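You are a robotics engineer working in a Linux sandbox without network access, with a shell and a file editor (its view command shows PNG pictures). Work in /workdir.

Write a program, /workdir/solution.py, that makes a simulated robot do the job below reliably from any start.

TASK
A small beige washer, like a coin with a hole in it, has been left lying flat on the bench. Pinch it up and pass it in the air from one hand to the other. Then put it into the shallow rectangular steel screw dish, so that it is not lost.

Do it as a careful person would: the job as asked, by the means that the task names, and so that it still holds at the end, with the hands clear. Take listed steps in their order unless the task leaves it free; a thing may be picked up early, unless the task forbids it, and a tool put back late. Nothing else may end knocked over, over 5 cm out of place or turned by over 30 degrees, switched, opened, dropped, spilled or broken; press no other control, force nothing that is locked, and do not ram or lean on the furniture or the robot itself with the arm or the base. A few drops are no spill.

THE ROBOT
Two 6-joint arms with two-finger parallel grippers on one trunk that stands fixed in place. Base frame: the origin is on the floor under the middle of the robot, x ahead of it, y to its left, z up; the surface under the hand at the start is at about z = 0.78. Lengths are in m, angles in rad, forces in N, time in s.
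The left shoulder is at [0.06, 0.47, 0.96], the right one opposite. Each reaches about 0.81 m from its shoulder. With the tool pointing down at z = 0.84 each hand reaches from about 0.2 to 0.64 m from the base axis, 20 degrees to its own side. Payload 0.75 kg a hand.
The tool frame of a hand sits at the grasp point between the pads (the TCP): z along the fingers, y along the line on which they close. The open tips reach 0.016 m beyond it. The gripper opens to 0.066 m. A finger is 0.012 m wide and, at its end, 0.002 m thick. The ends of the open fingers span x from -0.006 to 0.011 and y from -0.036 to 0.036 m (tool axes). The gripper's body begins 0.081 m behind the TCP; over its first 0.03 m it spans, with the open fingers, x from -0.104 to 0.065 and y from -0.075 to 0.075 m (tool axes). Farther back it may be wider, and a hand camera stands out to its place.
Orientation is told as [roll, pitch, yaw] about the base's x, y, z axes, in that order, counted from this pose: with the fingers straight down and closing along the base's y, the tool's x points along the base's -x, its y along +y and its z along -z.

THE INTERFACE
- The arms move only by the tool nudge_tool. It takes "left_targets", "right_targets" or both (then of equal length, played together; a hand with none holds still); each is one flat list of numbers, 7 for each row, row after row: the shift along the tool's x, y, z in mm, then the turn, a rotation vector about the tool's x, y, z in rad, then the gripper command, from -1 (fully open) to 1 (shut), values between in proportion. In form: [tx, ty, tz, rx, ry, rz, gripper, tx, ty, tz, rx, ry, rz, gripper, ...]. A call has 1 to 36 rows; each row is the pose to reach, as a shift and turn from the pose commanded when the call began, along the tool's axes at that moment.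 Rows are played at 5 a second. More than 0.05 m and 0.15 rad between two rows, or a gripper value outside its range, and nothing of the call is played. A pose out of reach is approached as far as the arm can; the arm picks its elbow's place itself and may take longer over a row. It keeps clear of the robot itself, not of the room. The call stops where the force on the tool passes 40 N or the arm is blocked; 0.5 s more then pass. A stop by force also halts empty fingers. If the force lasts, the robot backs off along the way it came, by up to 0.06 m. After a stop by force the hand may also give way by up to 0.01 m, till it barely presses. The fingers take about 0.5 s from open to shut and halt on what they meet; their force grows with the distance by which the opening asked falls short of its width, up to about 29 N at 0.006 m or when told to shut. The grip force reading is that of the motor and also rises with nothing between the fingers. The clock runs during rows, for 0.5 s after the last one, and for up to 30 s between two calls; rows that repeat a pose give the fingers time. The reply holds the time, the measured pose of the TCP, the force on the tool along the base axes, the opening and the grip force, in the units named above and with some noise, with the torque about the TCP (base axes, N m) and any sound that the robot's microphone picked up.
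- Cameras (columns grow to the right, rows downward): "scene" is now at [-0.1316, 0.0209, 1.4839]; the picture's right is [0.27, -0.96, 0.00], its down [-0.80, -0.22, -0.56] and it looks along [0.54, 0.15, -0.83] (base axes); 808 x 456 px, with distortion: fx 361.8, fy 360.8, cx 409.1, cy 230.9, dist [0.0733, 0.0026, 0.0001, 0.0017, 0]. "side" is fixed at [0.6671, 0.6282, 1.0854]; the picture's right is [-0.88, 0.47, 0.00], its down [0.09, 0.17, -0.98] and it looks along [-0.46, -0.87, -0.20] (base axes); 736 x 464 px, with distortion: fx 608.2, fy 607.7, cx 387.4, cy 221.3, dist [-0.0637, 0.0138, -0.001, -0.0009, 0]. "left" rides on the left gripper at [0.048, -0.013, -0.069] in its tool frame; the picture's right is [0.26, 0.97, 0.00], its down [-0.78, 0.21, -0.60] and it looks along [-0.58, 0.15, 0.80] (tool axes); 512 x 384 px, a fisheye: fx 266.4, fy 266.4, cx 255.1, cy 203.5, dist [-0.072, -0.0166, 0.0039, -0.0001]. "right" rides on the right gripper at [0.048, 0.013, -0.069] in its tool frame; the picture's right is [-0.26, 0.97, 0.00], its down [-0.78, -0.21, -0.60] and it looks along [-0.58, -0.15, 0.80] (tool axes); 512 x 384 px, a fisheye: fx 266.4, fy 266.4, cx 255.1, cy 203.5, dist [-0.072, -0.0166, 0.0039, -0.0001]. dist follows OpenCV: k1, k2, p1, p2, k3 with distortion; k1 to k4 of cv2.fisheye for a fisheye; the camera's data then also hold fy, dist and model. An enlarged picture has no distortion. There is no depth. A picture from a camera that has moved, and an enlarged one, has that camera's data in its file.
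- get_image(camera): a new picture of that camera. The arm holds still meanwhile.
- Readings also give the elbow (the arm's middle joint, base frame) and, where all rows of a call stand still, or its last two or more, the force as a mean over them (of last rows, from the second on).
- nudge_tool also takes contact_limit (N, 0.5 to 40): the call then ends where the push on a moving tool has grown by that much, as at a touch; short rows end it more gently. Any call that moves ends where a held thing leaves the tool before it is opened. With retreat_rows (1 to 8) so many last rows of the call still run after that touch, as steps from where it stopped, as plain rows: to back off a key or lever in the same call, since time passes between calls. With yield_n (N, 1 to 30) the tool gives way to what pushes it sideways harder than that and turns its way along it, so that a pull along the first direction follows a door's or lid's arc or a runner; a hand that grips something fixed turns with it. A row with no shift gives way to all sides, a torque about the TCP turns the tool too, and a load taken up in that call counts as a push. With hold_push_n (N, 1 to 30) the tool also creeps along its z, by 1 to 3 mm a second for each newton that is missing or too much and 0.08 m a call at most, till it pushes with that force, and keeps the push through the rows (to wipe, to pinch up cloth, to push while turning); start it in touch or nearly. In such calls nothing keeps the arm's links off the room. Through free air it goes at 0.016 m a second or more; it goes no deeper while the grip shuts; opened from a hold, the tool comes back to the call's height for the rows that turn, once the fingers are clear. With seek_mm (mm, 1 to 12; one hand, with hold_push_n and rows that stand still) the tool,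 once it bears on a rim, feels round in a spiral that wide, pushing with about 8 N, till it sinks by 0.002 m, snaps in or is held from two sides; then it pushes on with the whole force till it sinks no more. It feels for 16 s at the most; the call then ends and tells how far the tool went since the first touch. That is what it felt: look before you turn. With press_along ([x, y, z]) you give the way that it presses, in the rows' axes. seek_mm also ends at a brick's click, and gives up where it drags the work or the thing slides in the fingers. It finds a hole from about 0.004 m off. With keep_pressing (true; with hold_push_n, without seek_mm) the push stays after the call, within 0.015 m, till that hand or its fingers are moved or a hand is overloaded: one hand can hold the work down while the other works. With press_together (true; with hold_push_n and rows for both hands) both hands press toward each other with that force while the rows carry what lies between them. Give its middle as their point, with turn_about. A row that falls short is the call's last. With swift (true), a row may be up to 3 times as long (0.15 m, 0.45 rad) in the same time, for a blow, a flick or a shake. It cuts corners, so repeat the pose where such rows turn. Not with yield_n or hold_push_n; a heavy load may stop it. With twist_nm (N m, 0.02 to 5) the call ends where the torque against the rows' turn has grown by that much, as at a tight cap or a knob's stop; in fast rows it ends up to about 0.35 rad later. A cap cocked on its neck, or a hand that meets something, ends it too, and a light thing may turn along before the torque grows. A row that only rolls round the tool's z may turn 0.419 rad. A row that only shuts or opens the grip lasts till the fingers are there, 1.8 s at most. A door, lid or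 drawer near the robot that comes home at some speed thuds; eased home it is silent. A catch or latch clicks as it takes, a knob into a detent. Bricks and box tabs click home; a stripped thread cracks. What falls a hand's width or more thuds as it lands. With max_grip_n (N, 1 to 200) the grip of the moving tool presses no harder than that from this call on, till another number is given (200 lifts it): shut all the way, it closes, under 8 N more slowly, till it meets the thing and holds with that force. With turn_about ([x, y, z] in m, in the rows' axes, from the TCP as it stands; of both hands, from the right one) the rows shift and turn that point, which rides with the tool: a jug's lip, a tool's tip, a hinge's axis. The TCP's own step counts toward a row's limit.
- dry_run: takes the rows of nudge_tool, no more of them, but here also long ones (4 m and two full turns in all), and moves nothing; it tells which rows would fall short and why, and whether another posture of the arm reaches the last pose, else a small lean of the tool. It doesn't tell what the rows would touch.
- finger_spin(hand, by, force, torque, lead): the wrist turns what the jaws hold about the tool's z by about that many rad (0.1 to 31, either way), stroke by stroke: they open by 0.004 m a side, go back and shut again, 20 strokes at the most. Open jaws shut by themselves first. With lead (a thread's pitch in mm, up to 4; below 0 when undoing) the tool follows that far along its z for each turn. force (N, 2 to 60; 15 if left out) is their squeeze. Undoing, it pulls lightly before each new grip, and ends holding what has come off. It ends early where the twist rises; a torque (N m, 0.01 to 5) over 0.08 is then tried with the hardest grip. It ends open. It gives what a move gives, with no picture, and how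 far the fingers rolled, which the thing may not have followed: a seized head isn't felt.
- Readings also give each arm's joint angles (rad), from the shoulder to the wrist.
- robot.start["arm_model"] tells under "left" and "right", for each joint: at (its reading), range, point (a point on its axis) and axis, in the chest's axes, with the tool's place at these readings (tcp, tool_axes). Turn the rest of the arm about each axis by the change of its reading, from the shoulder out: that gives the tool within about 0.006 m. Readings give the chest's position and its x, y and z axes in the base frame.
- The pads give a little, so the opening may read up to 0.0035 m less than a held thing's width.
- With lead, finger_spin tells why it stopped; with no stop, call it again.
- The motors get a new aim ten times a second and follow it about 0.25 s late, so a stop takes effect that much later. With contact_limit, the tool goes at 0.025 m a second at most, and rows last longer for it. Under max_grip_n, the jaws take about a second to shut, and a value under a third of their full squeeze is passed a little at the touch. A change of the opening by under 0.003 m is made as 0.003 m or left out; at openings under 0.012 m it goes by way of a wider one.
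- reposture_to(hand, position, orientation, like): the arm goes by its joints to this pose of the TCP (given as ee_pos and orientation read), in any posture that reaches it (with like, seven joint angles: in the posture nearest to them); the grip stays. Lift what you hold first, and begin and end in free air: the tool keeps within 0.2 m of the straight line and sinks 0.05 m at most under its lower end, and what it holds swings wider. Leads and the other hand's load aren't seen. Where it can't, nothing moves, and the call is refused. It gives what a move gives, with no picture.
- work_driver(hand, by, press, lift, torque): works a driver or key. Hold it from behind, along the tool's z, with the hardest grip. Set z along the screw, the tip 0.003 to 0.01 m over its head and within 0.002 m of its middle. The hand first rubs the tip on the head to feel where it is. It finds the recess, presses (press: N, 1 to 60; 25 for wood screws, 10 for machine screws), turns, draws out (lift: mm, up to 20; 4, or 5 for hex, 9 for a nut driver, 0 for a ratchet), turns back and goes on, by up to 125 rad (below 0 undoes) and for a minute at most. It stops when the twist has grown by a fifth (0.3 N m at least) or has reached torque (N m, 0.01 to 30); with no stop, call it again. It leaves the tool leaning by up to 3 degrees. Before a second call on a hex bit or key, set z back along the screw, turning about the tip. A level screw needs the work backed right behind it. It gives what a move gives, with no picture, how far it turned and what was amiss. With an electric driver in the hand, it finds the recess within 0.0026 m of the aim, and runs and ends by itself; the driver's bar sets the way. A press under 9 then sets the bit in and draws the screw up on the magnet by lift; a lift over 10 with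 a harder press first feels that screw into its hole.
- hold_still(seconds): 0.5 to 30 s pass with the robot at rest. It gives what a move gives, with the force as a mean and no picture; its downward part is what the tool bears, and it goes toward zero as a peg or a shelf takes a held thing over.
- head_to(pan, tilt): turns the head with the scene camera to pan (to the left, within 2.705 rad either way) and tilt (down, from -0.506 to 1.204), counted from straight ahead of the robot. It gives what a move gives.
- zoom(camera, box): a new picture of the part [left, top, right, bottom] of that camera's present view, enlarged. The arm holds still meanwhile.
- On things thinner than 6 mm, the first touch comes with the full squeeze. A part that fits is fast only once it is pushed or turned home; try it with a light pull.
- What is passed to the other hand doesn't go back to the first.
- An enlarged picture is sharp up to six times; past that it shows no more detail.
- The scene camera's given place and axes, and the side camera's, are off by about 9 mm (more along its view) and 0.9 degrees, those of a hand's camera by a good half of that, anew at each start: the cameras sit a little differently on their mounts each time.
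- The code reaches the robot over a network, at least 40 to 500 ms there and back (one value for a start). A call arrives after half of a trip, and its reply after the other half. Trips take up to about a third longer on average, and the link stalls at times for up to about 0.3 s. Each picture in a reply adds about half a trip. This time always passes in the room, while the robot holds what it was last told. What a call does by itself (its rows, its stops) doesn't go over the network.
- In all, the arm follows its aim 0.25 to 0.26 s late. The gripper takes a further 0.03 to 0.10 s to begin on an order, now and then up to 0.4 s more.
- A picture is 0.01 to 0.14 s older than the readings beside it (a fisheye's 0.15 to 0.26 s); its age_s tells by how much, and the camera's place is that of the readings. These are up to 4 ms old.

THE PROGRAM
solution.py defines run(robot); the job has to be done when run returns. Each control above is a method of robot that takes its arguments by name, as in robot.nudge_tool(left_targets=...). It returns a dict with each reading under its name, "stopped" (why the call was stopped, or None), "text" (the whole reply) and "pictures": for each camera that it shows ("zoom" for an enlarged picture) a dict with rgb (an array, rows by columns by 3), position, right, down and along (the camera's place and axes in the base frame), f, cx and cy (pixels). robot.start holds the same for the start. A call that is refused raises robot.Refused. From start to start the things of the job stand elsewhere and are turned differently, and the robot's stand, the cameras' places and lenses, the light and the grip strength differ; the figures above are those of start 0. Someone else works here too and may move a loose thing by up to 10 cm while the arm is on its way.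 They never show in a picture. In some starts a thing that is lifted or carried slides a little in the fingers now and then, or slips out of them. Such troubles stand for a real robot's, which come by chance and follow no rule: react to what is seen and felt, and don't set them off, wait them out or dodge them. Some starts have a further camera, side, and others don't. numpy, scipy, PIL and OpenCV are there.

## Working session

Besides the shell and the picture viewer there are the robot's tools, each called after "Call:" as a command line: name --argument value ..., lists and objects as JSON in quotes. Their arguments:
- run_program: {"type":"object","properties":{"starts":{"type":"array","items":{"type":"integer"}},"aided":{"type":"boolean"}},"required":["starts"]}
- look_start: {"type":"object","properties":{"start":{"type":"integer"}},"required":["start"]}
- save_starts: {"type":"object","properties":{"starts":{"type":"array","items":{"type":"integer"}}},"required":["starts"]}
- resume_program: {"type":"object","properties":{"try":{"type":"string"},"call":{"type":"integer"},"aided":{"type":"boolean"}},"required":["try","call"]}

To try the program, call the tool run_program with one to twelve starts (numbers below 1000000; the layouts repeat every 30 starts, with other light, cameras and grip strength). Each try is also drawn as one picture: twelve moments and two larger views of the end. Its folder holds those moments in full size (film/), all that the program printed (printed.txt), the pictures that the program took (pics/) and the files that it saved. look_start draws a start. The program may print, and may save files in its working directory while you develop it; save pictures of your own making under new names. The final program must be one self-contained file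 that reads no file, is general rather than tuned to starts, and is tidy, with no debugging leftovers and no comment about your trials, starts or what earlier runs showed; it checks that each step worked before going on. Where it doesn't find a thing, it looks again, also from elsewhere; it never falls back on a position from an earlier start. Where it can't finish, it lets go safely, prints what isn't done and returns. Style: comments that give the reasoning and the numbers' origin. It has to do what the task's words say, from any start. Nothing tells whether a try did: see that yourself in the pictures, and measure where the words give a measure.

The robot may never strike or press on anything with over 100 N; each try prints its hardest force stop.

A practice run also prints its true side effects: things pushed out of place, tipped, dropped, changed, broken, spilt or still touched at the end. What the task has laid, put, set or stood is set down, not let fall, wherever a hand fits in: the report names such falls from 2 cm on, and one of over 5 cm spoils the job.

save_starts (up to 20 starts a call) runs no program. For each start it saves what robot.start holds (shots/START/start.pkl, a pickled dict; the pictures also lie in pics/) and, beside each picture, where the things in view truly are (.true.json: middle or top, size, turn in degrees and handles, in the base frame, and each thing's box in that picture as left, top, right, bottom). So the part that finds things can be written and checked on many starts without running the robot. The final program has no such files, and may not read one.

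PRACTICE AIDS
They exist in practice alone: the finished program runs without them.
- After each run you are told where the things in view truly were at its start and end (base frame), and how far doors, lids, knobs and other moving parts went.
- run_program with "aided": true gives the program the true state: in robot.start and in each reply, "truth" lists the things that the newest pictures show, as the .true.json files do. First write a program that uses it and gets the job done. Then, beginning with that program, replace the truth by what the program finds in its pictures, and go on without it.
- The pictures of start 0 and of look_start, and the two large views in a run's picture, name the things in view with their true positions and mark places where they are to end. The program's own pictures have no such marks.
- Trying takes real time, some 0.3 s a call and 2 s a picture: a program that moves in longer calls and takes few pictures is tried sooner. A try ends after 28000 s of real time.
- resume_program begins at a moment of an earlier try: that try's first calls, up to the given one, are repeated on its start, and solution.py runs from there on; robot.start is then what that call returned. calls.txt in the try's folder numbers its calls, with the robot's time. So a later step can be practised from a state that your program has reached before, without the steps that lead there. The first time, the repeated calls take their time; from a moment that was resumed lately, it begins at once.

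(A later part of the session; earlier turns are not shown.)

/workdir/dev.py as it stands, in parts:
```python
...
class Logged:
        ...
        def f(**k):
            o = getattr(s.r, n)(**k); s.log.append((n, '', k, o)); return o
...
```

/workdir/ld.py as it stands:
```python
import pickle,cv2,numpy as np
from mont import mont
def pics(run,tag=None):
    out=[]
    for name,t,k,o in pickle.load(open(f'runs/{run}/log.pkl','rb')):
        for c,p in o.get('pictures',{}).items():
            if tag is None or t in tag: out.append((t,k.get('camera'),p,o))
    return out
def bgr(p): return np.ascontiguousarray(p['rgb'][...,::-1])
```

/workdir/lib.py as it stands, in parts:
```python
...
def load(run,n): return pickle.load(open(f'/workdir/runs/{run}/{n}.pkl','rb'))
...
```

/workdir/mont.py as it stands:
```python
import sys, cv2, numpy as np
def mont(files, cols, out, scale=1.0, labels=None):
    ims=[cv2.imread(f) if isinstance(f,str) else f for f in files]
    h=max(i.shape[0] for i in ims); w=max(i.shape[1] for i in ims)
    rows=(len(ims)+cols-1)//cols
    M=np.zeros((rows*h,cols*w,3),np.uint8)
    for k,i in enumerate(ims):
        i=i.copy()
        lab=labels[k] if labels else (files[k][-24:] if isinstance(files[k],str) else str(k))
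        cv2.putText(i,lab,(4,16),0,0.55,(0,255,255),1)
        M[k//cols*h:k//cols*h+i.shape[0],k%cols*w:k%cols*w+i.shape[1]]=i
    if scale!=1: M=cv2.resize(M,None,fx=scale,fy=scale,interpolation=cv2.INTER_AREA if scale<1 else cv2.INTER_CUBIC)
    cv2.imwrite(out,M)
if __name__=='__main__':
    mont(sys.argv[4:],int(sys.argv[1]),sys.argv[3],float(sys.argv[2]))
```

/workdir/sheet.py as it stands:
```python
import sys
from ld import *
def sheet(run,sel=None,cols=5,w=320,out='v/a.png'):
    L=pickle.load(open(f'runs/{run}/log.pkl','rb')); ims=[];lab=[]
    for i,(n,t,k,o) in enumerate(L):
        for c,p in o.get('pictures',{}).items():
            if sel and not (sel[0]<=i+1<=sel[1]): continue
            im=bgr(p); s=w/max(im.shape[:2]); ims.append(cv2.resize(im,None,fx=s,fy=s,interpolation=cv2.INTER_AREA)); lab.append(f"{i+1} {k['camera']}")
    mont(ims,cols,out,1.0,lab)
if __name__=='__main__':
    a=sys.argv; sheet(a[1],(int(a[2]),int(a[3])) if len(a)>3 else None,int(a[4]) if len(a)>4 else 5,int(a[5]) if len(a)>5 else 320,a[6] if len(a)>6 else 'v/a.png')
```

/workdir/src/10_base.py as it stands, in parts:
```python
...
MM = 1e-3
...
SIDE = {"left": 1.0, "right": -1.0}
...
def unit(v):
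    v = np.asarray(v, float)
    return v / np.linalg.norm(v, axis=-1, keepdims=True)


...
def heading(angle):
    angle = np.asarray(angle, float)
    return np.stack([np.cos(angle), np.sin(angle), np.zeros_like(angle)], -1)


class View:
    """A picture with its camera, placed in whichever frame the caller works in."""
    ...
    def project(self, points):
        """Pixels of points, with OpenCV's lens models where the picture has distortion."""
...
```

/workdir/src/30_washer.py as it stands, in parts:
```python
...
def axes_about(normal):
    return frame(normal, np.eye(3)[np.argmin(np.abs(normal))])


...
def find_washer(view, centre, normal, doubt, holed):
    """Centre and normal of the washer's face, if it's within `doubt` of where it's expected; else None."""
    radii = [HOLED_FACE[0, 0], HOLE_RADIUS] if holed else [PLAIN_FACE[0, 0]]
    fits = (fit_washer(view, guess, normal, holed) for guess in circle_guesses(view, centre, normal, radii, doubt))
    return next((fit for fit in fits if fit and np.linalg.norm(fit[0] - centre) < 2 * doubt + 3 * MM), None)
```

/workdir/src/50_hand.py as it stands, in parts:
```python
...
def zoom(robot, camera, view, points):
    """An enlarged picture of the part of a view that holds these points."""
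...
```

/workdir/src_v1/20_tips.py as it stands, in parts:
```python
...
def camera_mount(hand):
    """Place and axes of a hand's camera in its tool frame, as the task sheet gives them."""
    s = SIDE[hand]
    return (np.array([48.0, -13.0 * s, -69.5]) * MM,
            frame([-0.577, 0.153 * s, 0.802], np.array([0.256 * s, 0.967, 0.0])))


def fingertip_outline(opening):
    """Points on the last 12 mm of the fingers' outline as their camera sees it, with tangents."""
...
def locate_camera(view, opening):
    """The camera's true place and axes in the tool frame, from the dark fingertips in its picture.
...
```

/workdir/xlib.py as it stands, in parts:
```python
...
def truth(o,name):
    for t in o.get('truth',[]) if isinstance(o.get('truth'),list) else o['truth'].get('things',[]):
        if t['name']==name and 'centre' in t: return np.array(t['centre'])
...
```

Call:
run_program --starts '[2,8,15,13]' --aided true

```text
start 2: the program ran to its end; ended at 152 s after 73 calls; force stops 0; side effects: none; picture: runs/011_start2/film.png
truly, at the start (base frame, m): washer middle [0.379, 0.011, 0.781], turned -48.0 degrees; screw dish top [0.49, 0.0, 0.783], turned -90.0 degrees; fan rotor middle [0.397, -0.26, 0.885], turned to -0.0 degrees (shut 0.0, open 360.0); scorched fuse middle [0.321, -0.13, 0.783], turned -60.0 degrees; battery middle [0.3, -0.062, 0.787], turned 5.0 degrees; fume fan switch middle [0.359, -0.215, 0.802], turned to -12.0 degrees (shut -12.0, open 12.0); fume fan middle [0.4, -0.26, 0.867], turned -90.0 degrees; battery middle [0.3, 0.012, 0.787], turned -10.0 degrees; screw dish middle [0.49, 0.0, 0.787], turned -90.0 degrees; bench power supply switch middle [0.564, -0.224, 0.814], turned to -12.0 degrees (shut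 -12.0, open 12.0); fume fan plug middle [0.44, -0.403, 0.88], turned 180.0 degrees; black test lead middle [0.349, 0.189, 0.789]; voltage dial middle [0.556, -0.278, 0.813], turned to 0.0 degrees (shut 0.0, open 270.0); fume fan cord middle [0.429, -0.37, 0.802]; soldering iron cord middle [0.623, -0.081, 0.785]; red test lead middle [0.317, 0.319, 0.793]
truly, at the end (base frame, m): washer middle [0.478, 0.028, 0.785], turned -33.0 degrees; screw dish top [0.49, 0.001, 0.783], turned -91.0 degrees; battery middle [0.3, 0.012, 0.787], turned -10.0 degrees; black meter plug middle [0.338, 0.358, 0.812], turned -84.0 degrees; red meter plug middle [0.351, 0.359, 0.812], turned -84.0 degrees; black test lead middle [0.349, 0.189, 0.789]; red test lead middle [0.317, 0.319, 0.793]; battery middle [0.3, -0.062, 0.787], turned 5.0 degrees; multimeter dial middle [0.381, 0.388, 0.81], turned to 0.0 degrees (shut 0.0, open 324.0); red test probe middle [0.391, 0.435, 0.81], turned -91.0 degrees; screw dish middle [0.49, 0.001, 0.787], turned -91.0 degrees; multimeter middle [0.386, 0.389, 0.794], turned -84.0 degrees; scorched fuse middle [0.321, -0.13, 0.783], turned -60.0 degrees; fork terminal middle [0.46, 0.292, 0.785], turned -90.0 degrees; black test probe middle [0.511, 0.26, 0.785], turned -148.0 degrees; fan rotor middle [0.397, -0.26, 0.885], turned to -0.0 degrees (shut 0.0, open 360.0)
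truly, parts that move: fan rotor turns from 0 (shut) to 360 (open) degrees: -0 at the start, -0 to -0 on the way, -0 at the end; fume fan switch turns from -12 (shut) to 12 (open) degrees: -12 at the start, -12 to -12 on the way, -12 at the end; bench power supply switch turns from -12 (shut) to 12 (open) degrees: -12 at the start, -12 to -12 on the way, -12 at the end; voltage dial turns from 0 (shut) to 270 (open) degrees: 0 at the start, 0 to 0 on the way, 0 at the end; multimeter dial turns from 0 (shut) to 324 (open) degrees: 0 at the start, 0 to 0 on the way, 0 at the end; soldering station switch turns from -12 (shut) to 12 (open) degrees: -12 at the start, -12 to -12 on the way, -12 at the end
Setback: the right arm can't reach where it has to go.
Setback: there is no clear way for the right arm.
Setback: there is no clear way for the right arm.
Setback: there is no clear way for the right arm.
Setback: there is no clear way for the right arm.
Setback: there is no clear way for the right arm.
Setback: there is no clear way for the right arm.
Setback: there is no clear way for the right arm.
Setback: there is no clear way for the right arm.
Setback: there is no clear way for the right arm.
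Not done: the washer wasn't passed from hand to hand.

start 8: the program ran to its end; ended at 141 s after 80 calls; force stops 0; side effects: none; picture: runs/011_start8/film.png
truly, at the start (base frame, m): washer middle [0.398, 0.063, 0.781], turned -97.0 degrees; screw dish top [0.49, 0.05, 0.783], turned -90.0 degrees; fan rotor middle [0.397, -0.21, 0.885], turned to -0.0 degrees (shut 0.0, open 360.0); fume fan middle [0.4, -0.21, 0.867], turned -90.0 degrees; fume fan switch middle [0.359, -0.165, 0.802], turned to -12.0 degrees (shut -12.0, open 12.0); black test lead middle [0.349, 0.239, 0.789]; scorched fuse middle [0.321, -0.08, 0.783], turned -60.0 degrees; battery middle [0.3, 0.062, 0.787], turned -10.0 degrees; battery middle [0.3, -0.012, 0.787], turned 5.0 degrees; screw dish middle [0.49, 0.05, 0.787], turned -90.0 degrees; red test lead middle [0.317, 0.369, 0.793]; fume fan plug middle [0.44, -0.353, 0.88], turned -180.0 degrees; bench power supply switch middle [0.564, -0.174, 0.814], turned to -12.0 degrees (shut -12.0, open 12.0); black meter plug middle [0.338, 0.408, 0.812], turned -84.0 degrees; red meter plug middle [0.351, 0.409, 0.812], turned -84.0 degrees; black test probe middle [0.511, 0.31, 0.785], turned -148.0 degrees
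truly, at the end (base frame, m): washer middle [0.405, -0.118, 0.789], turned 87.0 degrees; screw dish top [0.49, 0.05, 0.783], turned -90.0 degrees; fan rotor middle [0.397, -0.21, 0.885], turned to -0.0 degrees (shut 0.0, open 360.0); fume fan plug middle [0.44, -0.353, 0.88], turned -180.0 degrees; black meter plug middle [0.338, 0.408, 0.812], turned -84.0 degrees; fume fan middle [0.4, -0.21, 0.867], turned -90.0 degrees; red meter plug middle [0.351, 0.409, 0.812], turned -84.0 degrees; red test lead middle [0.317, 0.369, 0.793]; black test lead middle [0.349, 0.239, 0.789]; multimeter dial middle [0.381, 0.438, 0.81], turned to 0.0 degrees (shut 0.0, open 324.0); fume fan switch middle [0.359, -0.165, 0.802], turned to -12.0 degrees (shut -12.0, open 12.0); fume fan cord middle [0.429, -0.32, 0.802]; multimeter middle [0.386, 0.439, 0.794], turned -84.0 degrees; red test probe middle [0.391, 0.485, 0.81], turned -91.0 degrees; fork terminal middle [0.46, 0.342, 0.785], turned -90.0 degrees; scorched fuse middle [0.321, -0.08, 0.783], turned -60.0 degrees
truly, parts that move: fan rotor turns from 0 (shut) to 360 (open) degrees: -0 at the start, -0 to -0 on the way, -0 at the end; fume fan switch turns from -12 (shut) to 12 (open) degrees: -12 at the start, -12 to -12 on the way, -12 at the end; bench power supply switch turns from -12 (shut) to 12 (open) degrees: -12 at the start, -12 to -12 on the way, -12 at the end; voltage dial turns from 0 (shut) to 270 (open) degrees: 0 at the start, 0 to 0 on the way, 0 at the end; multimeter dial turns from 0 (shut) to 324 (open) degrees: 0 at the start, 0 to 0 on the way, 0 at the end
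Setback: the left arm was stopped: stopped in row 2 (right hand): the held thing left the tool; the commanded pose is now the measured one.
Setback: the left arm can't reach where it has to go.
Setback: the left arm can't reach where it has to go.
Setback: the left arm can't reach where it has to go.
Setback: the left arm can't reach where it has to go.
Setback: the left arm can't reach where it has to go.
Setback: the left arm can't reach where it has to go.
Setback: the left arm can't reach where it has to go.
Setback: the left arm can't reach where it has to go.
Setback: the left arm can't reach where it has to go.
Not done: the washer wasn't passed from hand to hand.

start 15: the program ran to its end; ended at 134 s after 69 calls; force stops 0; side effects: none; picture: runs/011_start15/film.png
truly, at the start (base frame, m): washer middle [0.318, -0.05, 0.781], turned 161.0 degrees; screw dish top [0.44, -0.05, 0.783], turned -90.0 degrees; fan rotor middle [0.347, -0.31, 0.885], turned to -0.0 degrees (shut 0.0, open 360.0); black test lead middle [0.299, 0.139, 0.789]; fume fan middle [0.35, -0.31, 0.867], turned -90.0 degrees; battery middle [0.25, -0.038, 0.787], turned -10.0 degrees; screw dish middle [0.44, -0.05, 0.787], turned -90.0 degrees; fume fan switch middle [0.309, -0.265, 0.802], turned to -12.0 degrees (shut -12.0, open 12.0); black test probe middle [0.461, 0.21, 0.785], turned -148.0 degrees; fork terminal middle [0.41, 0.242, 0.785], turned -90.0 degrees; fume fan plug middle [0.39, -0.453, 0.88], turned -180.0 degrees; scorched fuse middle [0.271, -0.18, 0.783], turned -60.0 degrees; battery middle [0.25, -0.112, 0.787], turned 5.0 degrees; bench power supply switch middle [0.514, -0.274, 0.814], turned to -12.0 degrees (shut -12.0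, open 12.0); red test lead middle [0.267, 0.269, 0.793]; pliers middle [0.557, 0.085, 0.788], turned -98.0 degrees
truly, at the end (base frame, m): washer middle [0.429, -0.043, 0.785], turned -84.0 degrees; screw dish top [0.439, -0.048, 0.783], turned -90.0 degrees; fan rotor middle [0.347, -0.31, 0.885], turned to -0.0 degrees (shut 0.0, open 360.0); fume fan middle [0.35, -0.31, 0.867], turned -90.0 degrees; black meter plug middle [0.288, 0.308, 0.812], turned -84.0 degrees; fume fan plug middle [0.39, -0.453, 0.88], turned -180.0 degrees; red meter plug middle [0.301, 0.309, 0.812], turned -84.0 degrees; fume fan switch middle [0.309, -0.265, 0.802], turned to -12.0 degrees (shut -12.0, open 12.0); multimeter dial middle [0.331, 0.338, 0.81], turned to 0.0 degrees (shut 0.0, open 324.0); red test lead middle [0.267, 0.269, 0.793]; red test probe middle [0.341, 0.385, 0.81], turned -91.0 degrees; multimeter middle [0.336, 0.339, 0.794], turned -84.0 degrees; scorched fuse middle [0.271, -0.18, 0.783], turned -60.0 degrees; fume fan cord middle [0.379, -0.42, 0.802]; black test lead middle [0.299, 0.139, 0.789]; fork terminal middle [0.41, 0.242, 0.785], turned -90.0 degrees
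truly, parts that move: fan rotor turns from 0 (shut) to 360 (open) degrees: -0 at the start, -0 to -0 on the way, -0 at the end; fume fan switch turns from -12 (shut) to 12 (open) degrees: -12 at the start, -12 to -12 on the way, -12 at the end; bench power supply switch turns from -12 (shut) to 12 (open) degrees: -12 at the start, -12 to -12 on the way, -12 at the end; voltage dial turns from 0 (shut) to 270 (open) degrees: 0 at the start, 0 to 0 on the way, 0 at the end; multimeter dial turns from 0 (shut) to 324 (open) degrees: 0 at the start, 0 to 0 on the way, 0 at the end; lighter lever slides from 0 (shut) to 3 (open) mm: -0 at the start, -0 to -0 on the way, -0 at the end; soldering station switch turns from -12 (shut) to 12 (open) degrees: -12 at the start, -12 to -12 on the way, -12 at the end
Done: the washer was passed from hand to hand and lies in the dish.

start 13: the program ran to its end; ended at 145 s after 74 calls; force stops 0; side effects: none; picture: runs/011_start13/film.png
truly, at the start (base frame, m): washer middle [0.347, -0.089, 0.781], turned -65.0 degrees; screw dish top [0.44, 0.05, 0.783], turned -90.0 degrees; fan rotor middle [0.347, -0.21, 0.885], turned to -0.0 degrees (shut 0.0, open 360.0); fume fan middle [0.35, -0.21, 0.867], turned -90.0 degrees; fume fan switch middle [0.309, -0.165, 0.802], turned to -12.0 degrees (shut -12.0, open 12.0); battery middle [0.25, 0.062, 0.787], turned -10.0 degrees; black test lead middle [0.299, 0.239, 0.789]; scorched fuse middle [0.271, -0.08, 0.783], turned -60.0 degrees; screw dish middle [0.44, 0.05, 0.787], turned -90.0 degrees; battery middle [0.25, -0.012, 0.787], turned 5.0 degrees; fume fan plug middle [0.39, -0.353, 0.88], turned 180.0 degrees; black test probe middle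 [0.461, 0.31, 0.785], turned -148.0 degrees; pliers middle [0.557, 0.185, 0.788], turned -98.0 degrees; fork terminal middle [0.41, 0.342, 0.785], turned -90.0 degrees; red test lead middle [0.267, 0.369, 0.793]; bench power supply switch middle [0.514, -0.174, 0.814], turned to -12.0 degrees (shut -12.0, open 12.0)
truly, at the end (base frame, m): washer middle [0.438, 0.057, 0.785], turned 150.0 degrees; screw dish top [0.438, 0.052, 0.783], turned -90.0 degrees; fan rotor middle [0.347, -0.21, 0.885], turned to -0.0 degrees (shut 0.0, open 360.0); fume fan plug middle [0.39, -0.353, 0.88], turned 180.0 degrees; fume fan middle [0.35, -0.21, 0.867], turned -90.0 degrees; black meter plug middle [0.288, 0.408, 0.812], turned -84.0 degrees; red meter plug middle [0.301, 0.409, 0.812], turned -84.0 degrees; red test lead middle [0.267, 0.369, 0.793]; fume fan cord middle [0.379, -0.32, 0.802]; black test lead middle [0.299, 0.239, 0.789]; fume fan switch middle [0.309, -0.165, 0.802], turned to -12.0 degrees (shut -12.0, open 12.0); multimeter dial middle [0.331, 0.438, 0.81], turned to 0.0 degrees (shut 0.0, open 324.0); multimeter middle [0.336, 0.439, 0.794], turned -84.0 degrees; red test probe middle [0.341, 0.485, 0.81], turned -91.0 degrees; fork terminal middle [0.41, 0.342, 0.785], turned -90.0 degrees; black test probe middle [0.461, 0.31, 0.785], turned -148.0 degrees
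truly, parts that move: fan rotor turns from 0 (shut) to 360 (open) degrees: -0 at the start, -0 to -0 on the way, -0 at the end; fume fan switch turns from -12 (shut) to 12 (open) degrees: -12 at the start, -12 to -12 on the way, -12 at the end; bench power supply switch turns from -12 (shut) to 12 (open) degrees: -12 at the start, -12 to -12 on the way, -12 at the end; multimeter dial turns from 0 (shut) to 324 (open) degrees: 0 at the start, 0 to 0 on the way, 0 at the end; voltage dial turns from 0 (shut) to 270 (open) degrees: 0 at the start, 0 to 0 on the way, 0 at the end; temperature dial turns from 0 (shut) to 270 (open) degrees: 0 at the start, 0 to 0 on the way, 0 at the end; soldering station switch turns from -12 (shut) to 12 (open) degrees: -12 at the start, -12 to -12 on the way, -12 at the end
Done: the washer was passed from hand to hand and lies in the dish.
```

```bash
cd /workdir && f(){ grep -v "guess\|  fit\|  move" runs/$1/dbg.txt | sed 's/array//g' | cut -c1-210; }; f 011_start2 | sed -n '14,34p'; echo; f 011_start8 | sed -n '14,36p'
```

```text
[29]    seen (([ 2.288,  0.008, 12.875]), ([ -9.742,   0.009, -56.461]), ([ 0.188, -0.208, -0.625]))
[29] landed miss [-1.33 -0.01  0.98] roll 0.008843 z 0.7861 lean -10
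[31] lifted 0.0162
[32]    seen (([ 1.846,  0.029, 12.356]), ([ -8.93 ,   0.231, -56.595]), ([ 0.168, -0.244,  0.614]))
[32]    meeting (2.16, 0.27, 0.33, 0.08000000000000004, -1)
[32]   travel left [0.0, 0.1, 0.2, 0.3, 0.5] ends 0 0 [ 0.644  0.023  2.218  2.036  0.899 -0.009]
[34]    seen (([ 2.017,  0.031, 12.216]), ([ -8.973,   0.131, -56.589]), ([-0.137,  0.111,  0.133]))
[35]   travel right [0.0, 0.1, 0.2, 0.3, 0.5] ends 0 0 [0.795 0.269 2.    2.152 0.992 1.479]
[37]    seen (([-0.248, -0.945, 81.393]), ([  0.326,  -1.684, -57.27 ]), ([-14.533,  -2.928,  -7.374]))
[39]    seen (([ 5.322, -2.321, 68.27 ]), ([  0.791,   1.975, -57.256]), ([0.133, 1.342, 0.727]))
[41]    seen (([ 5.375, -0.566, 45.801]), ([  0.137,   1.292, -57.281]), ([0.294, 0.2  , 0.171]))
[43]    seen (([ 2.902, -0.777, 27.007]), ([  0.234,   0.228, -57.295]), ([ 0.858,  0.436, -0.023]))
[45]    seen (([ -7.505, -12.556,  15.749]), ([  7.604,   5.209, -56.55 ]), ([1.584, 2.47 , 1.984]))
[45] meeting miss [-10.   -12.56   7.25]
[47]    seen (([ -7.089, -11.986,  15.187]), ([  9.701,   4.159, -56.315]), ([1.178, 1.595, 4.503]))
[47] meeting miss [ -9.59 -11.99   6.69]
[49]    seen (([ -6.653, -11.556,  14.85 ]), ([ 12.041,   3.52 , -55.906]), ([2.041, 1.98 , 2.994]))
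[49] meeting miss [ -9.15 -11.56   6.35]
[51]    seen (([ -6.178, -11.051,  14.682]), ([ 14.617,   2.001, -55.364]), ([1.882, 2.027, 3.008]))
[51] meeting miss [ -8.68 -11.05   6.18]
[53]    seen (([ -5.592, -10.304,  14.209]), ([ 17.579,   0.615, -54.529]), ([1.985, 1.93 , 3.136]))

[29]    seen (([ 5.191, -1.618, 13.608]), ([-23.984,   1.066, -52.023]), ([ 0.193, -0.203, -0.195]))
[29] landed miss [0.09 1.68 0.11] roll 1.066 z 0.7809 lean -25
[31] lifted 0.0163
[32]    seen (([ 4.596,  0.17 , 12.261]), ([-23.781,  -0.665, -52.123]), ([-0.198, -0.05 ,  1.468]))
[32]    meeting (2.16, 0.27, 0.33, 2.7755575615628914e-17, 1)
[32]   travel right [12.0, 2.8, 0.2, 0.3, 0.5] ends 0 0 [0.688 0.343 1.645 1.469 1.143 2.046]
[35]    seen (([ 4.453,  0.112, 12.634]), ([-23.6  ,  -0.756, -52.204]), ([-0.248,  0.279, -0.153]))
[36]   travel left [0.0, 0.1, 0.2, 0.3, 0.5] ends 0 0 [ 0.577  0.188  2.136  1.99   1.162 -0.057]
[38]    seen (([  8.544, -22.082,  81.236]), ([  1.67 ,   0.523, -57.269]), ([22.902,  3.408, 11.592]))
[40]    seen (([ 4.498, -2.634, 68.225]), ([  2.359,  -1.17 , -57.235]), ([-0.707, -1.972, -0.732]))
[42]    seen (([ 0.859,  0.981, 45.135]), ([ -2.274,  -2.144, -57.211]), ([-0.703, -0.535, -0.952]))
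[44]    seen (([ 0.1  ,  0.695, 29.41 ]), ([  0.368,  -0.044, -57.295]), ([ 0.054, -0.451,  0.195]))
[46]    seen (([6.477, 0.763, 1.01 ]), ([ -9.085,  -3.284, -56.476]), ([-2.952,  6.54 ,  1.891]))
[46] meeting miss [ 3.98  0.76 -7.49]
[48]    seen (([1.48 , 0.3  , 8.947]), ([ -6.075,   0.097, -56.973]), ([ 0.19 , -0.936, -0.222]))
[48] meeting miss [-1.02  0.3   0.45]
[51]   travel left [0.0, 0.1, 0.2, 0.3, 0.5] ends 0 0 [ 0.729 -0.336  1.784  0.     1.694  0.729]
[52] SETBACK the left arm was stopped: stopped in row 2 (right hand): the held thing left the tool; the commanded pose is now the measured one
[52]   travel right [0.0, 0.1, 0.2, 0.3, 0.5] ends 0 0 [ 0.737 -0.315  1.766 -0.01   1.723  0.722]
[56] survey [(0.5786496674440371, ([0.619, 0.125, 0.78 ]), False), (0.5089730552017694, ([0.53 , 0.028, 0.78 ]), False), (0.5085239650238449, ([0.3  , 0.277, 0.78 ]), False)] 0.7732 [492.  66. 794.] 91
[56] SETBACK the left arm can't reach where it has to go
[59] survey [(0.5835002086706799, ([0.62 , 0.126, 0.78 ]), False), (0.5073289654806932, ([ 0.652, -0.061,  0.78 ]), False), (0.5063461556896548, ([ 0.681, -0.292,  0.78 ]), False)] 0.769 [492.   67.5 794. ] 91
[59] SETBACK the left arm can't reach where it has to go
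```

View /workdir/runs/011_start8/film.png

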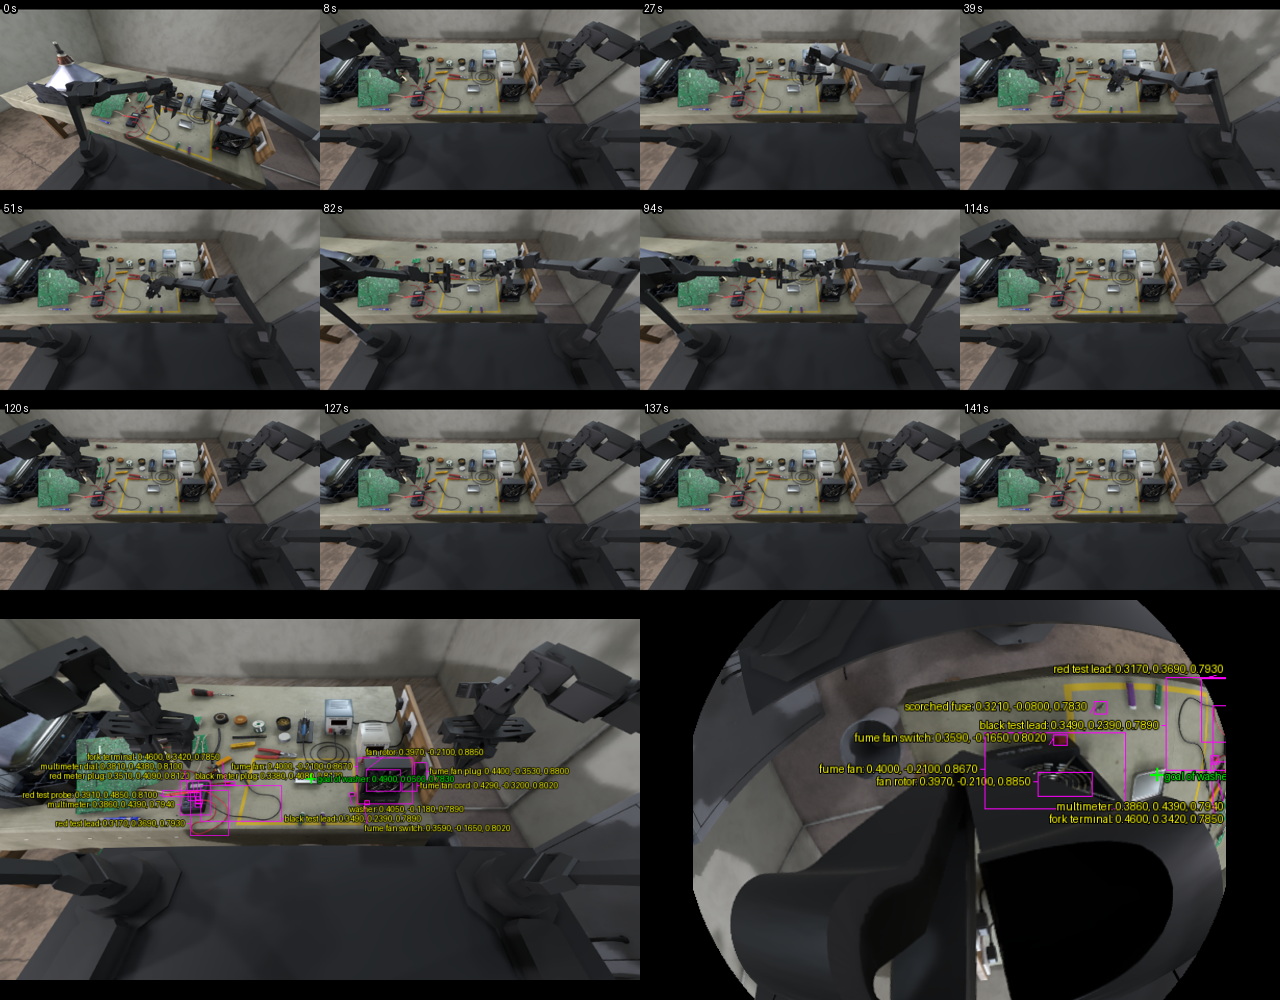

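```bash
cd /workdir && python3 -c "
from lib import *
from xlib import truth
L=load('011_start8','log')
for i in range(44,52):
    n,t,k,o=L[i-1]; print(i,n,o.get('left_opening'),o.get('right_opening'),o.get('left_wrist_force'),o.get('right_wrist_force'),o.get('left_ee_pos'),o.get('right_ee_pos'),truth(o,'washer') if o.get('truth') else None,o.get('stopped'),[l for l in o['text'].split('\n') if 'sound' in l or 'heard' in l])
"; grep "^\[4[3-7]\]" runs/011_start8/dbg.txt | grep move | cut -c1-200; echo;  grep "^\[4[2-8]\]" runs/011_start2/dbg.txt | grep move | cut -c1-200; python3 sheet.py 011_start8 42 49 4 380 v/a.png; python3 sheet.py 011_start2 43 50 4 380 v/b.png; python3 -c "
import cv2,numpy as np
a,b=cv2.imread('v/a.png'),cv2.imread('v/b.png'); w=min(a.shape[1],b.shape[1]); cv2.imwrite('v/a.png',np.vstack([a[:,:w],b[:,:w]]))"
```

```text
44 zoom None None None None None None [ 0.34 -0.    1.06] None []
45 nudge_tool 0.04 0.0163 [-9.3, 10.8, 0.3] [-3.1, -1.9, 1.5] [0.3501, 0.011, 1.0585] [0.3284, -0.0143, 1.0483] [ 0.34 -0.    1.06] None []
46 zoom None None None None None None [ 0.34 -0.    1.06] None []
47 nudge_tool 0.04 0.0163 [-6.1, 8.6, 1.5] [-2.5, -3.3, 1.8] [0.3466, 0.0174, 1.0622] [0.3284, -0.014, 1.0481] [ 0.34 -0.    1.06] None []
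48 zoom None None None None None None [ 0.34 -0.    1.06] None []
49 nudge_tool 0.0 0.0 [-2.8, 2.4, 0.5] [-3.6, -2.6, -1.5] [0.3504, 0.0179, 1.0601] [0.3286, -0.0151, 1.0473] [ 0.41 -0.12  0.79] stopped in row 2 (right hand): the held thing left the tool; the commanded pose is now the measured one ['heard: thud']
50 nudge_tool 0.04 0.0 [0.8, 0.5, 1.0] [-3.5, -3.6, -1.2] [0.3504, 0.0179, 1.0601] [0.3287, -0.0151, 1.0474] [ 0.41 -0.12  0.79] None []
51 nudge_tool 0.04 0.0 [11.5, -10.6, -2.4] [-3.0, -1.5, 0.0] [0.3468, 0.0867, 1.0666] [0.3287, -0.0151, 1.0476] [ 0.41 -0.12  0.79] None []
[43]   move left err mrad [-1.548 -5.801 -0.439 -7.363  3.032 10.145] tip [-1.019  0.842  2.495] F [-11.7, 8.5, 0.1]
[45]   move left err mrad [-1.734  0.    -0.     0.451  6.594 -0.   ] tip [ 0.729 -0.506 -1.121] F [-9.3, 10.8, 0.3]
[47]   move left err mrad [ 1.306 -0.    -0.    -0.41  -0.831  0.   ] tip [-0.304 -0.555  0.762] F [-6.1, 8.6, 1.5]

[42]   move right err mrad [ 0.928  4.671 -6.544 -0.936 -4.726 -0.601] tip [ 1.057  1.427 -0.846] F [-9.7, -13.8, 0.5]
[44]   move right err mrad [-27.079   0.     -0.      5.725  -2.388   0.   ] tip [16.352 -6.683 -1.981] F [1.5, -10.7, 1.6]
[46]   move right err mrad [-26.53    0.      0.      5.395   0.     -0.   ] tip [15.035 -7.051  0.099] F [5.6, -10.6, 3.2]
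[48]   move right err mrad [-22.776   0.      0.     14.331  -0.     -0.   ] tip [14.981 -6.486 -2.085] F [4.7, -17.3, -0.9]
```

View /workdir/v/a.png

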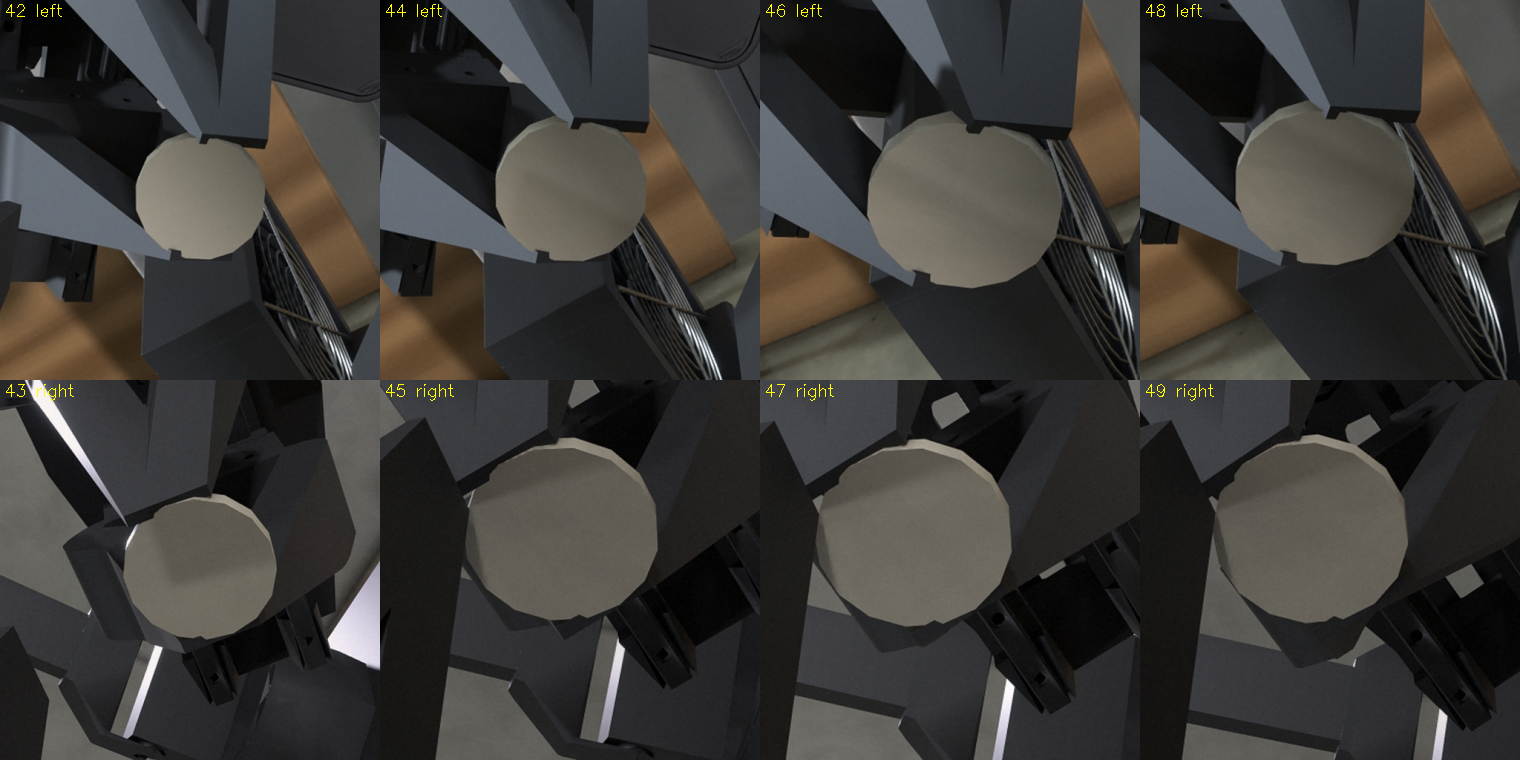

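```bash
cd /workdir && cat > solution.py <<'E'
import pickle, numpy as np
def run(robot):
    out=[]
    def show(t,o): print(t,o['left_opening'],o['right_opening'],o['left_gripper_force'],o['left_ee_pos'],o['right_ee_pos'],o['stopped'])
    def pics():
        out.append([robot.zoom(camera='left',box=[150,90,330,240])['pictures']['zoom'],robot.zoom(camera='right',box=[170,90,350,240])['pictures']['zoom']])
    pics()
    for w in (28,22,18,0):
        o=robot.nudge_tool(left_targets=[0,0,0,0,0,0,1-2*w/66]*3); show(w,o); pics()
    pickle.dump(out,open('out.pkl','wb'))
E
```

```text
(no output)
```

Call:
resume_program --try "011_start8" --call 47

```text
start 8: the program ran to its end; ended at 106 s after 14 calls; force stops 0; side effects: floor washer is still touched; picture: runs/012_start8/film.png
truly, at the start (base frame, m): washer middle [0.398, 0.063, 0.781], turned -97.0 degrees; screw dish top [0.49, 0.05, 0.783], turned -90.0 degrees; fan rotor middle [0.397, -0.21, 0.885], turned to -0.0 degrees (shut 0.0, open 360.0); fume fan middle [0.4, -0.21, 0.867], turned -90.0 degrees; fume fan switch middle [0.359, -0.165, 0.802], turned to -12.0 degrees (shut -12.0, open 12.0); black test lead middle [0.349, 0.239, 0.789]; scorched fuse middle [0.321, -0.08, 0.783], turned -60.0 degrees; battery middle [0.3, 0.062, 0.787], turned -10.0 degrees; battery middle [0.3, -0.012, 0.787], turned 5.0 degrees; screw dish middle [0.49, 0.05, 0.787], turned -90.0 degrees; red test lead middle [0.317, 0.369, 0.793]; fume fan plug middle [0.44, -0.353, 0.88], turned -180.0 degrees; bench power supply switch middle [0.564, -0.174, 0.814], turned to -12.0 degrees (shut -12.0, open 12.0); black meter plug middle [0.338, 0.408, 0.812], turned -84.0 degrees; red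 meter plug middle [0.351, 0.409, 0.812], turned -84.0 degrees; black test probe middle [0.511, 0.31, 0.785], turned -148.0 degrees
truly, at the end (base frame, m): washer middle [0.342, -0.003, 1.056], turned -12.0 degrees; screw dish top [0.49, 0.05, 0.783], turned -90.0 degrees; fan rotor middle [0.397, -0.21, 0.885], turned to -0.0 degrees (shut 0.0, open 360.0); battery middle [0.3, -0.012, 0.787], turned 5.0 degrees; battery middle [0.3, 0.062, 0.787], turned -10.0 degrees; scorched fuse middle [0.321, -0.08, 0.783], turned -60.0 degrees; fume fan switch middle [0.359, -0.165, 0.802], turned to -12.0 degrees (shut -12.0, open 12.0); fume fan middle [0.4, -0.21, 0.867], turned -90.0 degrees; screw dish middle [0.49, 0.05, 0.787], turned -90.0 degrees; black test lead middle [0.349, 0.239, 0.789]; bench power supply switch middle [0.564, -0.174, 0.814], turned to -12.0 degrees (shut -12.0, open 12.0); fume fan plug middle [0.44, -0.353, 0.88], turned -180.0 degrees; soldering iron cord middle [0.623, -0.031, 0.785]; fume fan cord middle [0.429, -0.32, 0.802]; bench power supply middle [0.622, -0.21, 0.835], turned -90.0 degrees; pliers middle [0.607, 0.185, 0.788], turned -98.0 degrees
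truly, parts that move: fan rotor turns from 0 (shut) to 360 (open) degrees: -0 at the start, -0 to -0 on the way, -0 at the end; fume fan switch turns from -12 (shut) to 12 (open) degrees: -12 at the start, -12 to -12 on the way, -12 at the end; bench power supply switch turns from -12 (shut) to 12 (open) degrees: -12 at the start, -12 to -12 on the way, -12 at the end; voltage dial turns from 0 (shut) to 270 (open) degrees: 0 at the start, 0 to 0 on the way, 0 at the end; multimeter dial turns from 0 (shut) to 324 (open) degrees: 0 at the start, 0 to 0 on the way, 0 at the end
28 0.0279 0.0163 0.1 [0.3475, 0.0167, 1.061] [0.3284, -0.0141, 1.0478] None
22 0.022 0.0163 0.1 [0.3475, 0.0165, 1.0612] [0.3284, -0.0141, 1.0476] None
18 0.0183 0.0163 0.1 [0.3471, 0.0162, 1.0611] [0.3288, -0.0143, 1.0476] None
0 0.0163 0.0163 25.3 [0.3472, 0.0159, 1.0609] [0.329, -0.0143, 1.0473] None
```

```bash
cd /workdir && python3 -c "
from lib import *
o=pickle.load(open('runs/012_start8/out.pkl','rb'))
ims=[np.vstack([a['rgb'][...,::-1],b['rgb'][...,::-1]]) for a,b in o]
mont([ims[i] for i in (0,2,3,4)],4,'v/a.png',0.8)"
```

```text
(no output)
```

View /workdir/v/a.png

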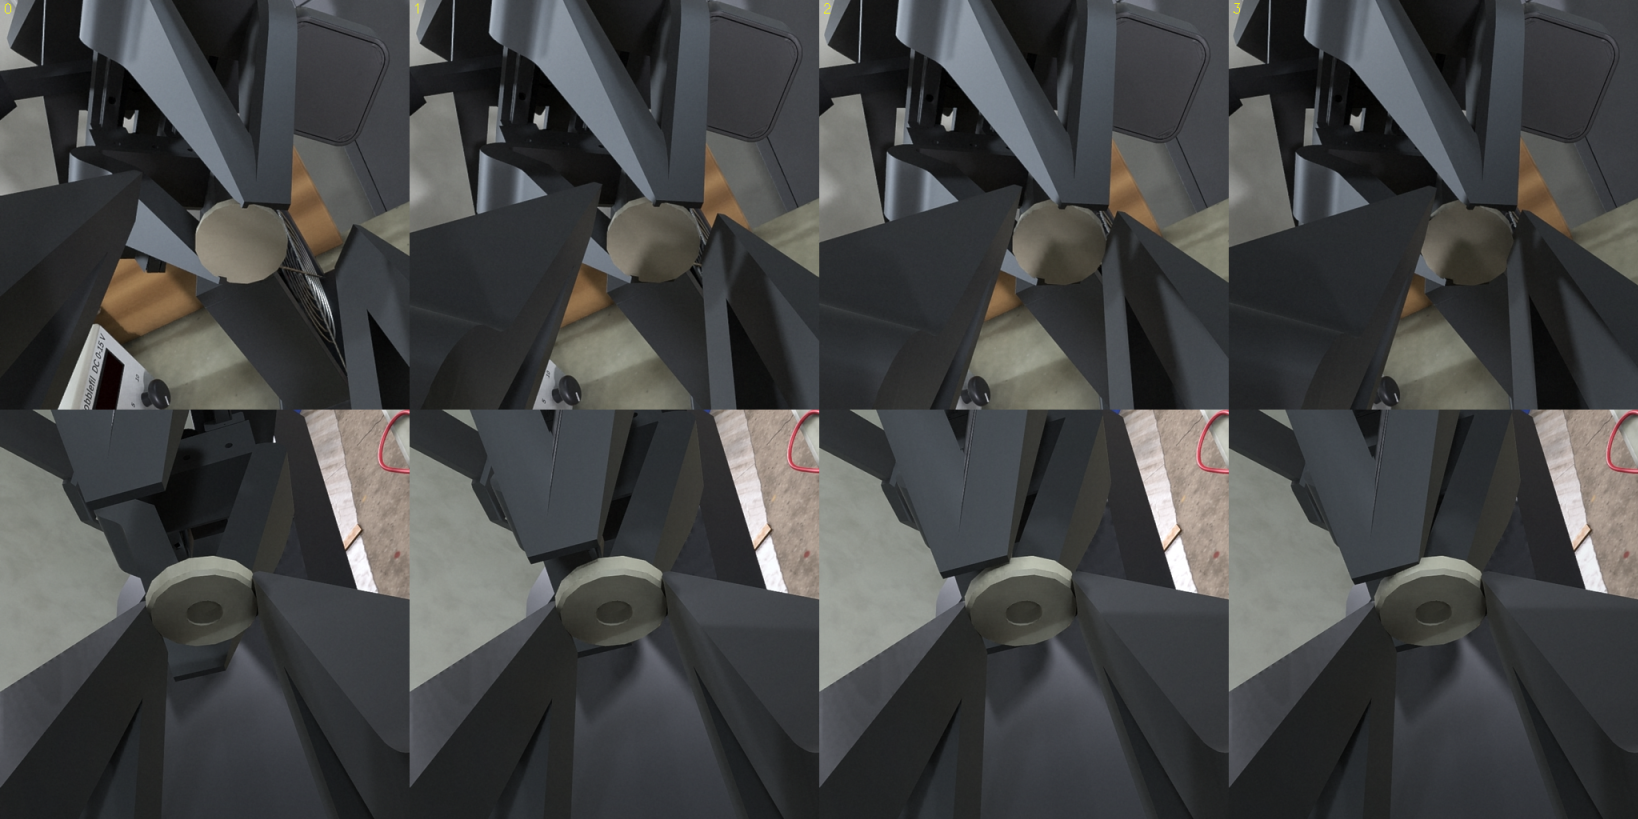

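```bash
cd /workdir && cat > solution.py <<'E'
def run(robot):
    def show(t,o): print(t,o['left_opening'],o['right_opening'],o['left_gripper_force'],o['left_ee_pos'],o['right_ee_pos'],o['stopped'])
    show('s',robot.start)
    for i in range(5):
      for w in (0,40):
        o=robot.nudge_tool(left_targets=[0,0,0,0,0,0,1-2*w/66]*3); show(w,o)
        if o['stopped']: return
E
```

```text
(no output)
```

Call:
resume_program --try "011_start8" --call 47

```text
start 8: the program ran to its end; ended at 112 s after 10 calls; force stops 0; side effects: floor washer is still touched; picture: runs/013_start8/film.png
truly, at the start (base frame, m): washer middle [0.398, 0.063, 0.781], turned -97.0 degrees; screw dish top [0.49, 0.05, 0.783], turned -90.0 degrees; fan rotor middle [0.397, -0.21, 0.885], turned to -0.0 degrees (shut 0.0, open 360.0); fume fan middle [0.4, -0.21, 0.867], turned -90.0 degrees; fume fan switch middle [0.359, -0.165, 0.802], turned to -12.0 degrees (shut -12.0, open 12.0); black test lead middle [0.349, 0.239, 0.789]; scorched fuse middle [0.321, -0.08, 0.783], turned -60.0 degrees; battery middle [0.3, 0.062, 0.787], turned -10.0 degrees; battery middle [0.3, -0.012, 0.787], turned 5.0 degrees; screw dish middle [0.49, 0.05, 0.787], turned -90.0 degrees; red test lead middle [0.317, 0.369, 0.793]; fume fan plug middle [0.44, -0.353, 0.88], turned -180.0 degrees; bench power supply switch middle [0.564, -0.174, 0.814], turned to -12.0 degrees (shut -12.0, open 12.0); black meter plug middle [0.338, 0.408, 0.812], turned -84.0 degrees; red meter plug middle [0.351, 0.409, 0.812], turned -84.0 degrees; black test probe middle [0.511, 0.31, 0.785], turned -148.0 degrees
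truly, at the end (base frame, m): washer middle [0.348, -0.007, 1.06], turned -45.0 degrees; screw dish top [0.49, 0.05, 0.783], turned -90.0 degrees; fan rotor middle [0.397, -0.21, 0.885], turned to -0.0 degrees (shut 0.0, open 360.0); battery middle [0.3, -0.012, 0.787], turned 5.0 degrees; scorched fuse middle [0.321, -0.08, 0.783], turned -60.0 degrees; battery middle [0.3, 0.062, 0.787], turned -10.0 degrees; fume fan switch middle [0.359, -0.165, 0.802], turned to -12.0 degrees (shut -12.0, open 12.0); fume fan middle [0.4, -0.21, 0.867], turned -90.0 degrees; screw dish middle [0.49, 0.05, 0.787], turned -90.0 degrees; black test lead middle [0.349, 0.239, 0.789]; bench power supply switch middle [0.564, -0.174, 0.814], turned to -12.0 degrees (shut -12.0, open 12.0); fume fan plug middle [0.44, -0.353, 0.88], turned -180.0 degrees; voltage dial middle [0.556, -0.228, 0.813], turned to 0.0 degrees (shut 0.0, open 270.0); soldering iron cord middle [0.623, -0.031, 0.785]; fume fan cord middle [0.429, -0.32, 0.802]; bench power supply middle [0.622, -0.21, 0.835], turned -90.0 degrees
truly, parts that move: fan rotor turns from 0 (shut) to 360 (open) degrees: -0 at the start, -0 to -0 on the way, -0 at the end; fume fan switch turns from -12 (shut) to 12 (open) degrees: -12 at the start, -12 to -12 on the way, -12 at the end; bench power supply switch turns from -12 (shut) to 12 (open) degrees: -12 at the start, -12 to -12 on the way, -12 at the end; voltage dial turns from 0 (shut) to 270 (open) degrees: 0 at the start, 0 to 0 on the way, 0 at the end
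s 0.04 0.0163 0.1 [0.3467, 0.0174, 1.0621] [0.3283, -0.0141, 1.0481] None
0 0.0011 0.0163 25.1 [0.3487, 0.0171, 1.0611] [0.3291, -0.0154, 1.0466] None
40 0.04 0.0163 0.0 [0.3484, 0.017, 1.0615] [0.3292, -0.0153, 1.047] None
0 0.0011 0.0163 25.3 [0.3487, 0.017, 1.0616] [0.3292, -0.0153, 1.0467] None
40 0.0403 0.0163 0.0 [0.347, 0.0163, 1.0607] [0.3292, -0.0153, 1.0467] None
0 0.0031 0.0163 24.6 [0.3476, 0.0166, 1.0611] [0.329, -0.0152, 1.0463] None
40 0.04 0.0163 0.1 [0.3479, 0.0167, 1.0612] [0.3291, -0.0151, 1.0463] None
0 0.0029 0.0163 25.0 [0.3479, 0.0167, 1.0611] [0.3291, -0.0151, 1.0463] None
40 0.0398 0.0163 0.0 [0.348, 0.0168, 1.0611] [0.3291, -0.0151, 1.0461] None
0 0.0015 0.0163 24.9 [0.3484, 0.0169, 1.061] [0.3295, -0.015, 1.0458] None
40 0.0396 0.0163 0.1 [0.3485, 0.017, 1.0611] [0.3295, -0.015, 1.0458] None
```

```bash
cd /workdir && cat > a11.py <<'E'
from lib import *
o=pickle.load(open('runs/012_start8/out.pkl','rb')); L=load('011_start8','log'); C=load('011_start8','cases')
class R: pass
r=R(); r.start=load('011_start8','start'); mounts={}
for name in SIDE:
    nom=camera_mount(name); ms=[]
    for i,(n,t,k,oo) in enumerate(L[:22]):
        if n=='zoom' and k['camera']==name and len(ms)<2: ms.append(locate_camera(View(oo['pictures']['zoom'],*nom),L[i-1][3][name+'_opening']))
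    mounts[name]=ms[1]; print(name,[(m[0]-nom[0])@nom[1]*1e3 for m in ms])
ims=[]
for idx,op in ((0,40),(4,16.3)):
  for name,p,holed,c,n,opening in (('left',o[idx][0],False,[1.5,0.3,9],[-0.1,0,-1],op),('right',o[idx][1],True,[4.4,0.1,12.6],[-0.41,0,-0.91],16.3)):
    v=View(p,*mounts[name]); f=find_washer(v,np.array(c)*MM,unit(n),6*MM,holed); print(name,idx,f and (f[0]*1e3,np.degrees(f[1])))
    im=cv2.resize(np.clip((p['rgb'][...,::-1]/255.)**0.6*255,0,255).astype(np.uint8),None,fx=3,fy=3,interpolation=cv2.INTER_CUBIC)
    for q in v.project(fingertip_outline(opening*MM)[0]): cv2.circle(im,tuple(int(a) for a in q*3+1),2,(0,0,255),-1)
    if f:
        for q in v.project(f[0]+heading(np.arange(36)*np.pi/18)@axes_about(f[1]).T*(8.23 if holed else 8.885)*MM): cv2.circle(im,tuple(int(a) for a in q*3+1),2,(0,255,0),-1)
    u=(v.project(np.array(c)*MM)*3).astype(int); 
    if idx==4: ims.append(im[max(0,u[1]-380):u[1]+320,u[0]-380:u[0]+380])
mont(ims,2,'v/a.png')
E
python3 a11.py
```

```text
left [array([ 0.74,  1.48, -2.56]), array([ 0.72,  1.81, -2.77])]
right [array([-2.8 ,  2.34, 11.22]), array([-2.51,  2.45, 11.09])]
left 0 (array([1.59, 0.21, 8.32]), array([ -6.61,  -3.49, -56.81]))
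right 0 (array([ 4.54,  0.14, 12.45]), array([-23.6 ,  -0.65, -52.2 ]))
left 4 (array([-1.77, -0.01, 13.62]), array([ -1.5 ,  -1.43, -57.26]))
right 4 (array([ 4.56,  0.13, 12.42]), array([-23.54,  -0.58, -52.23]))
```

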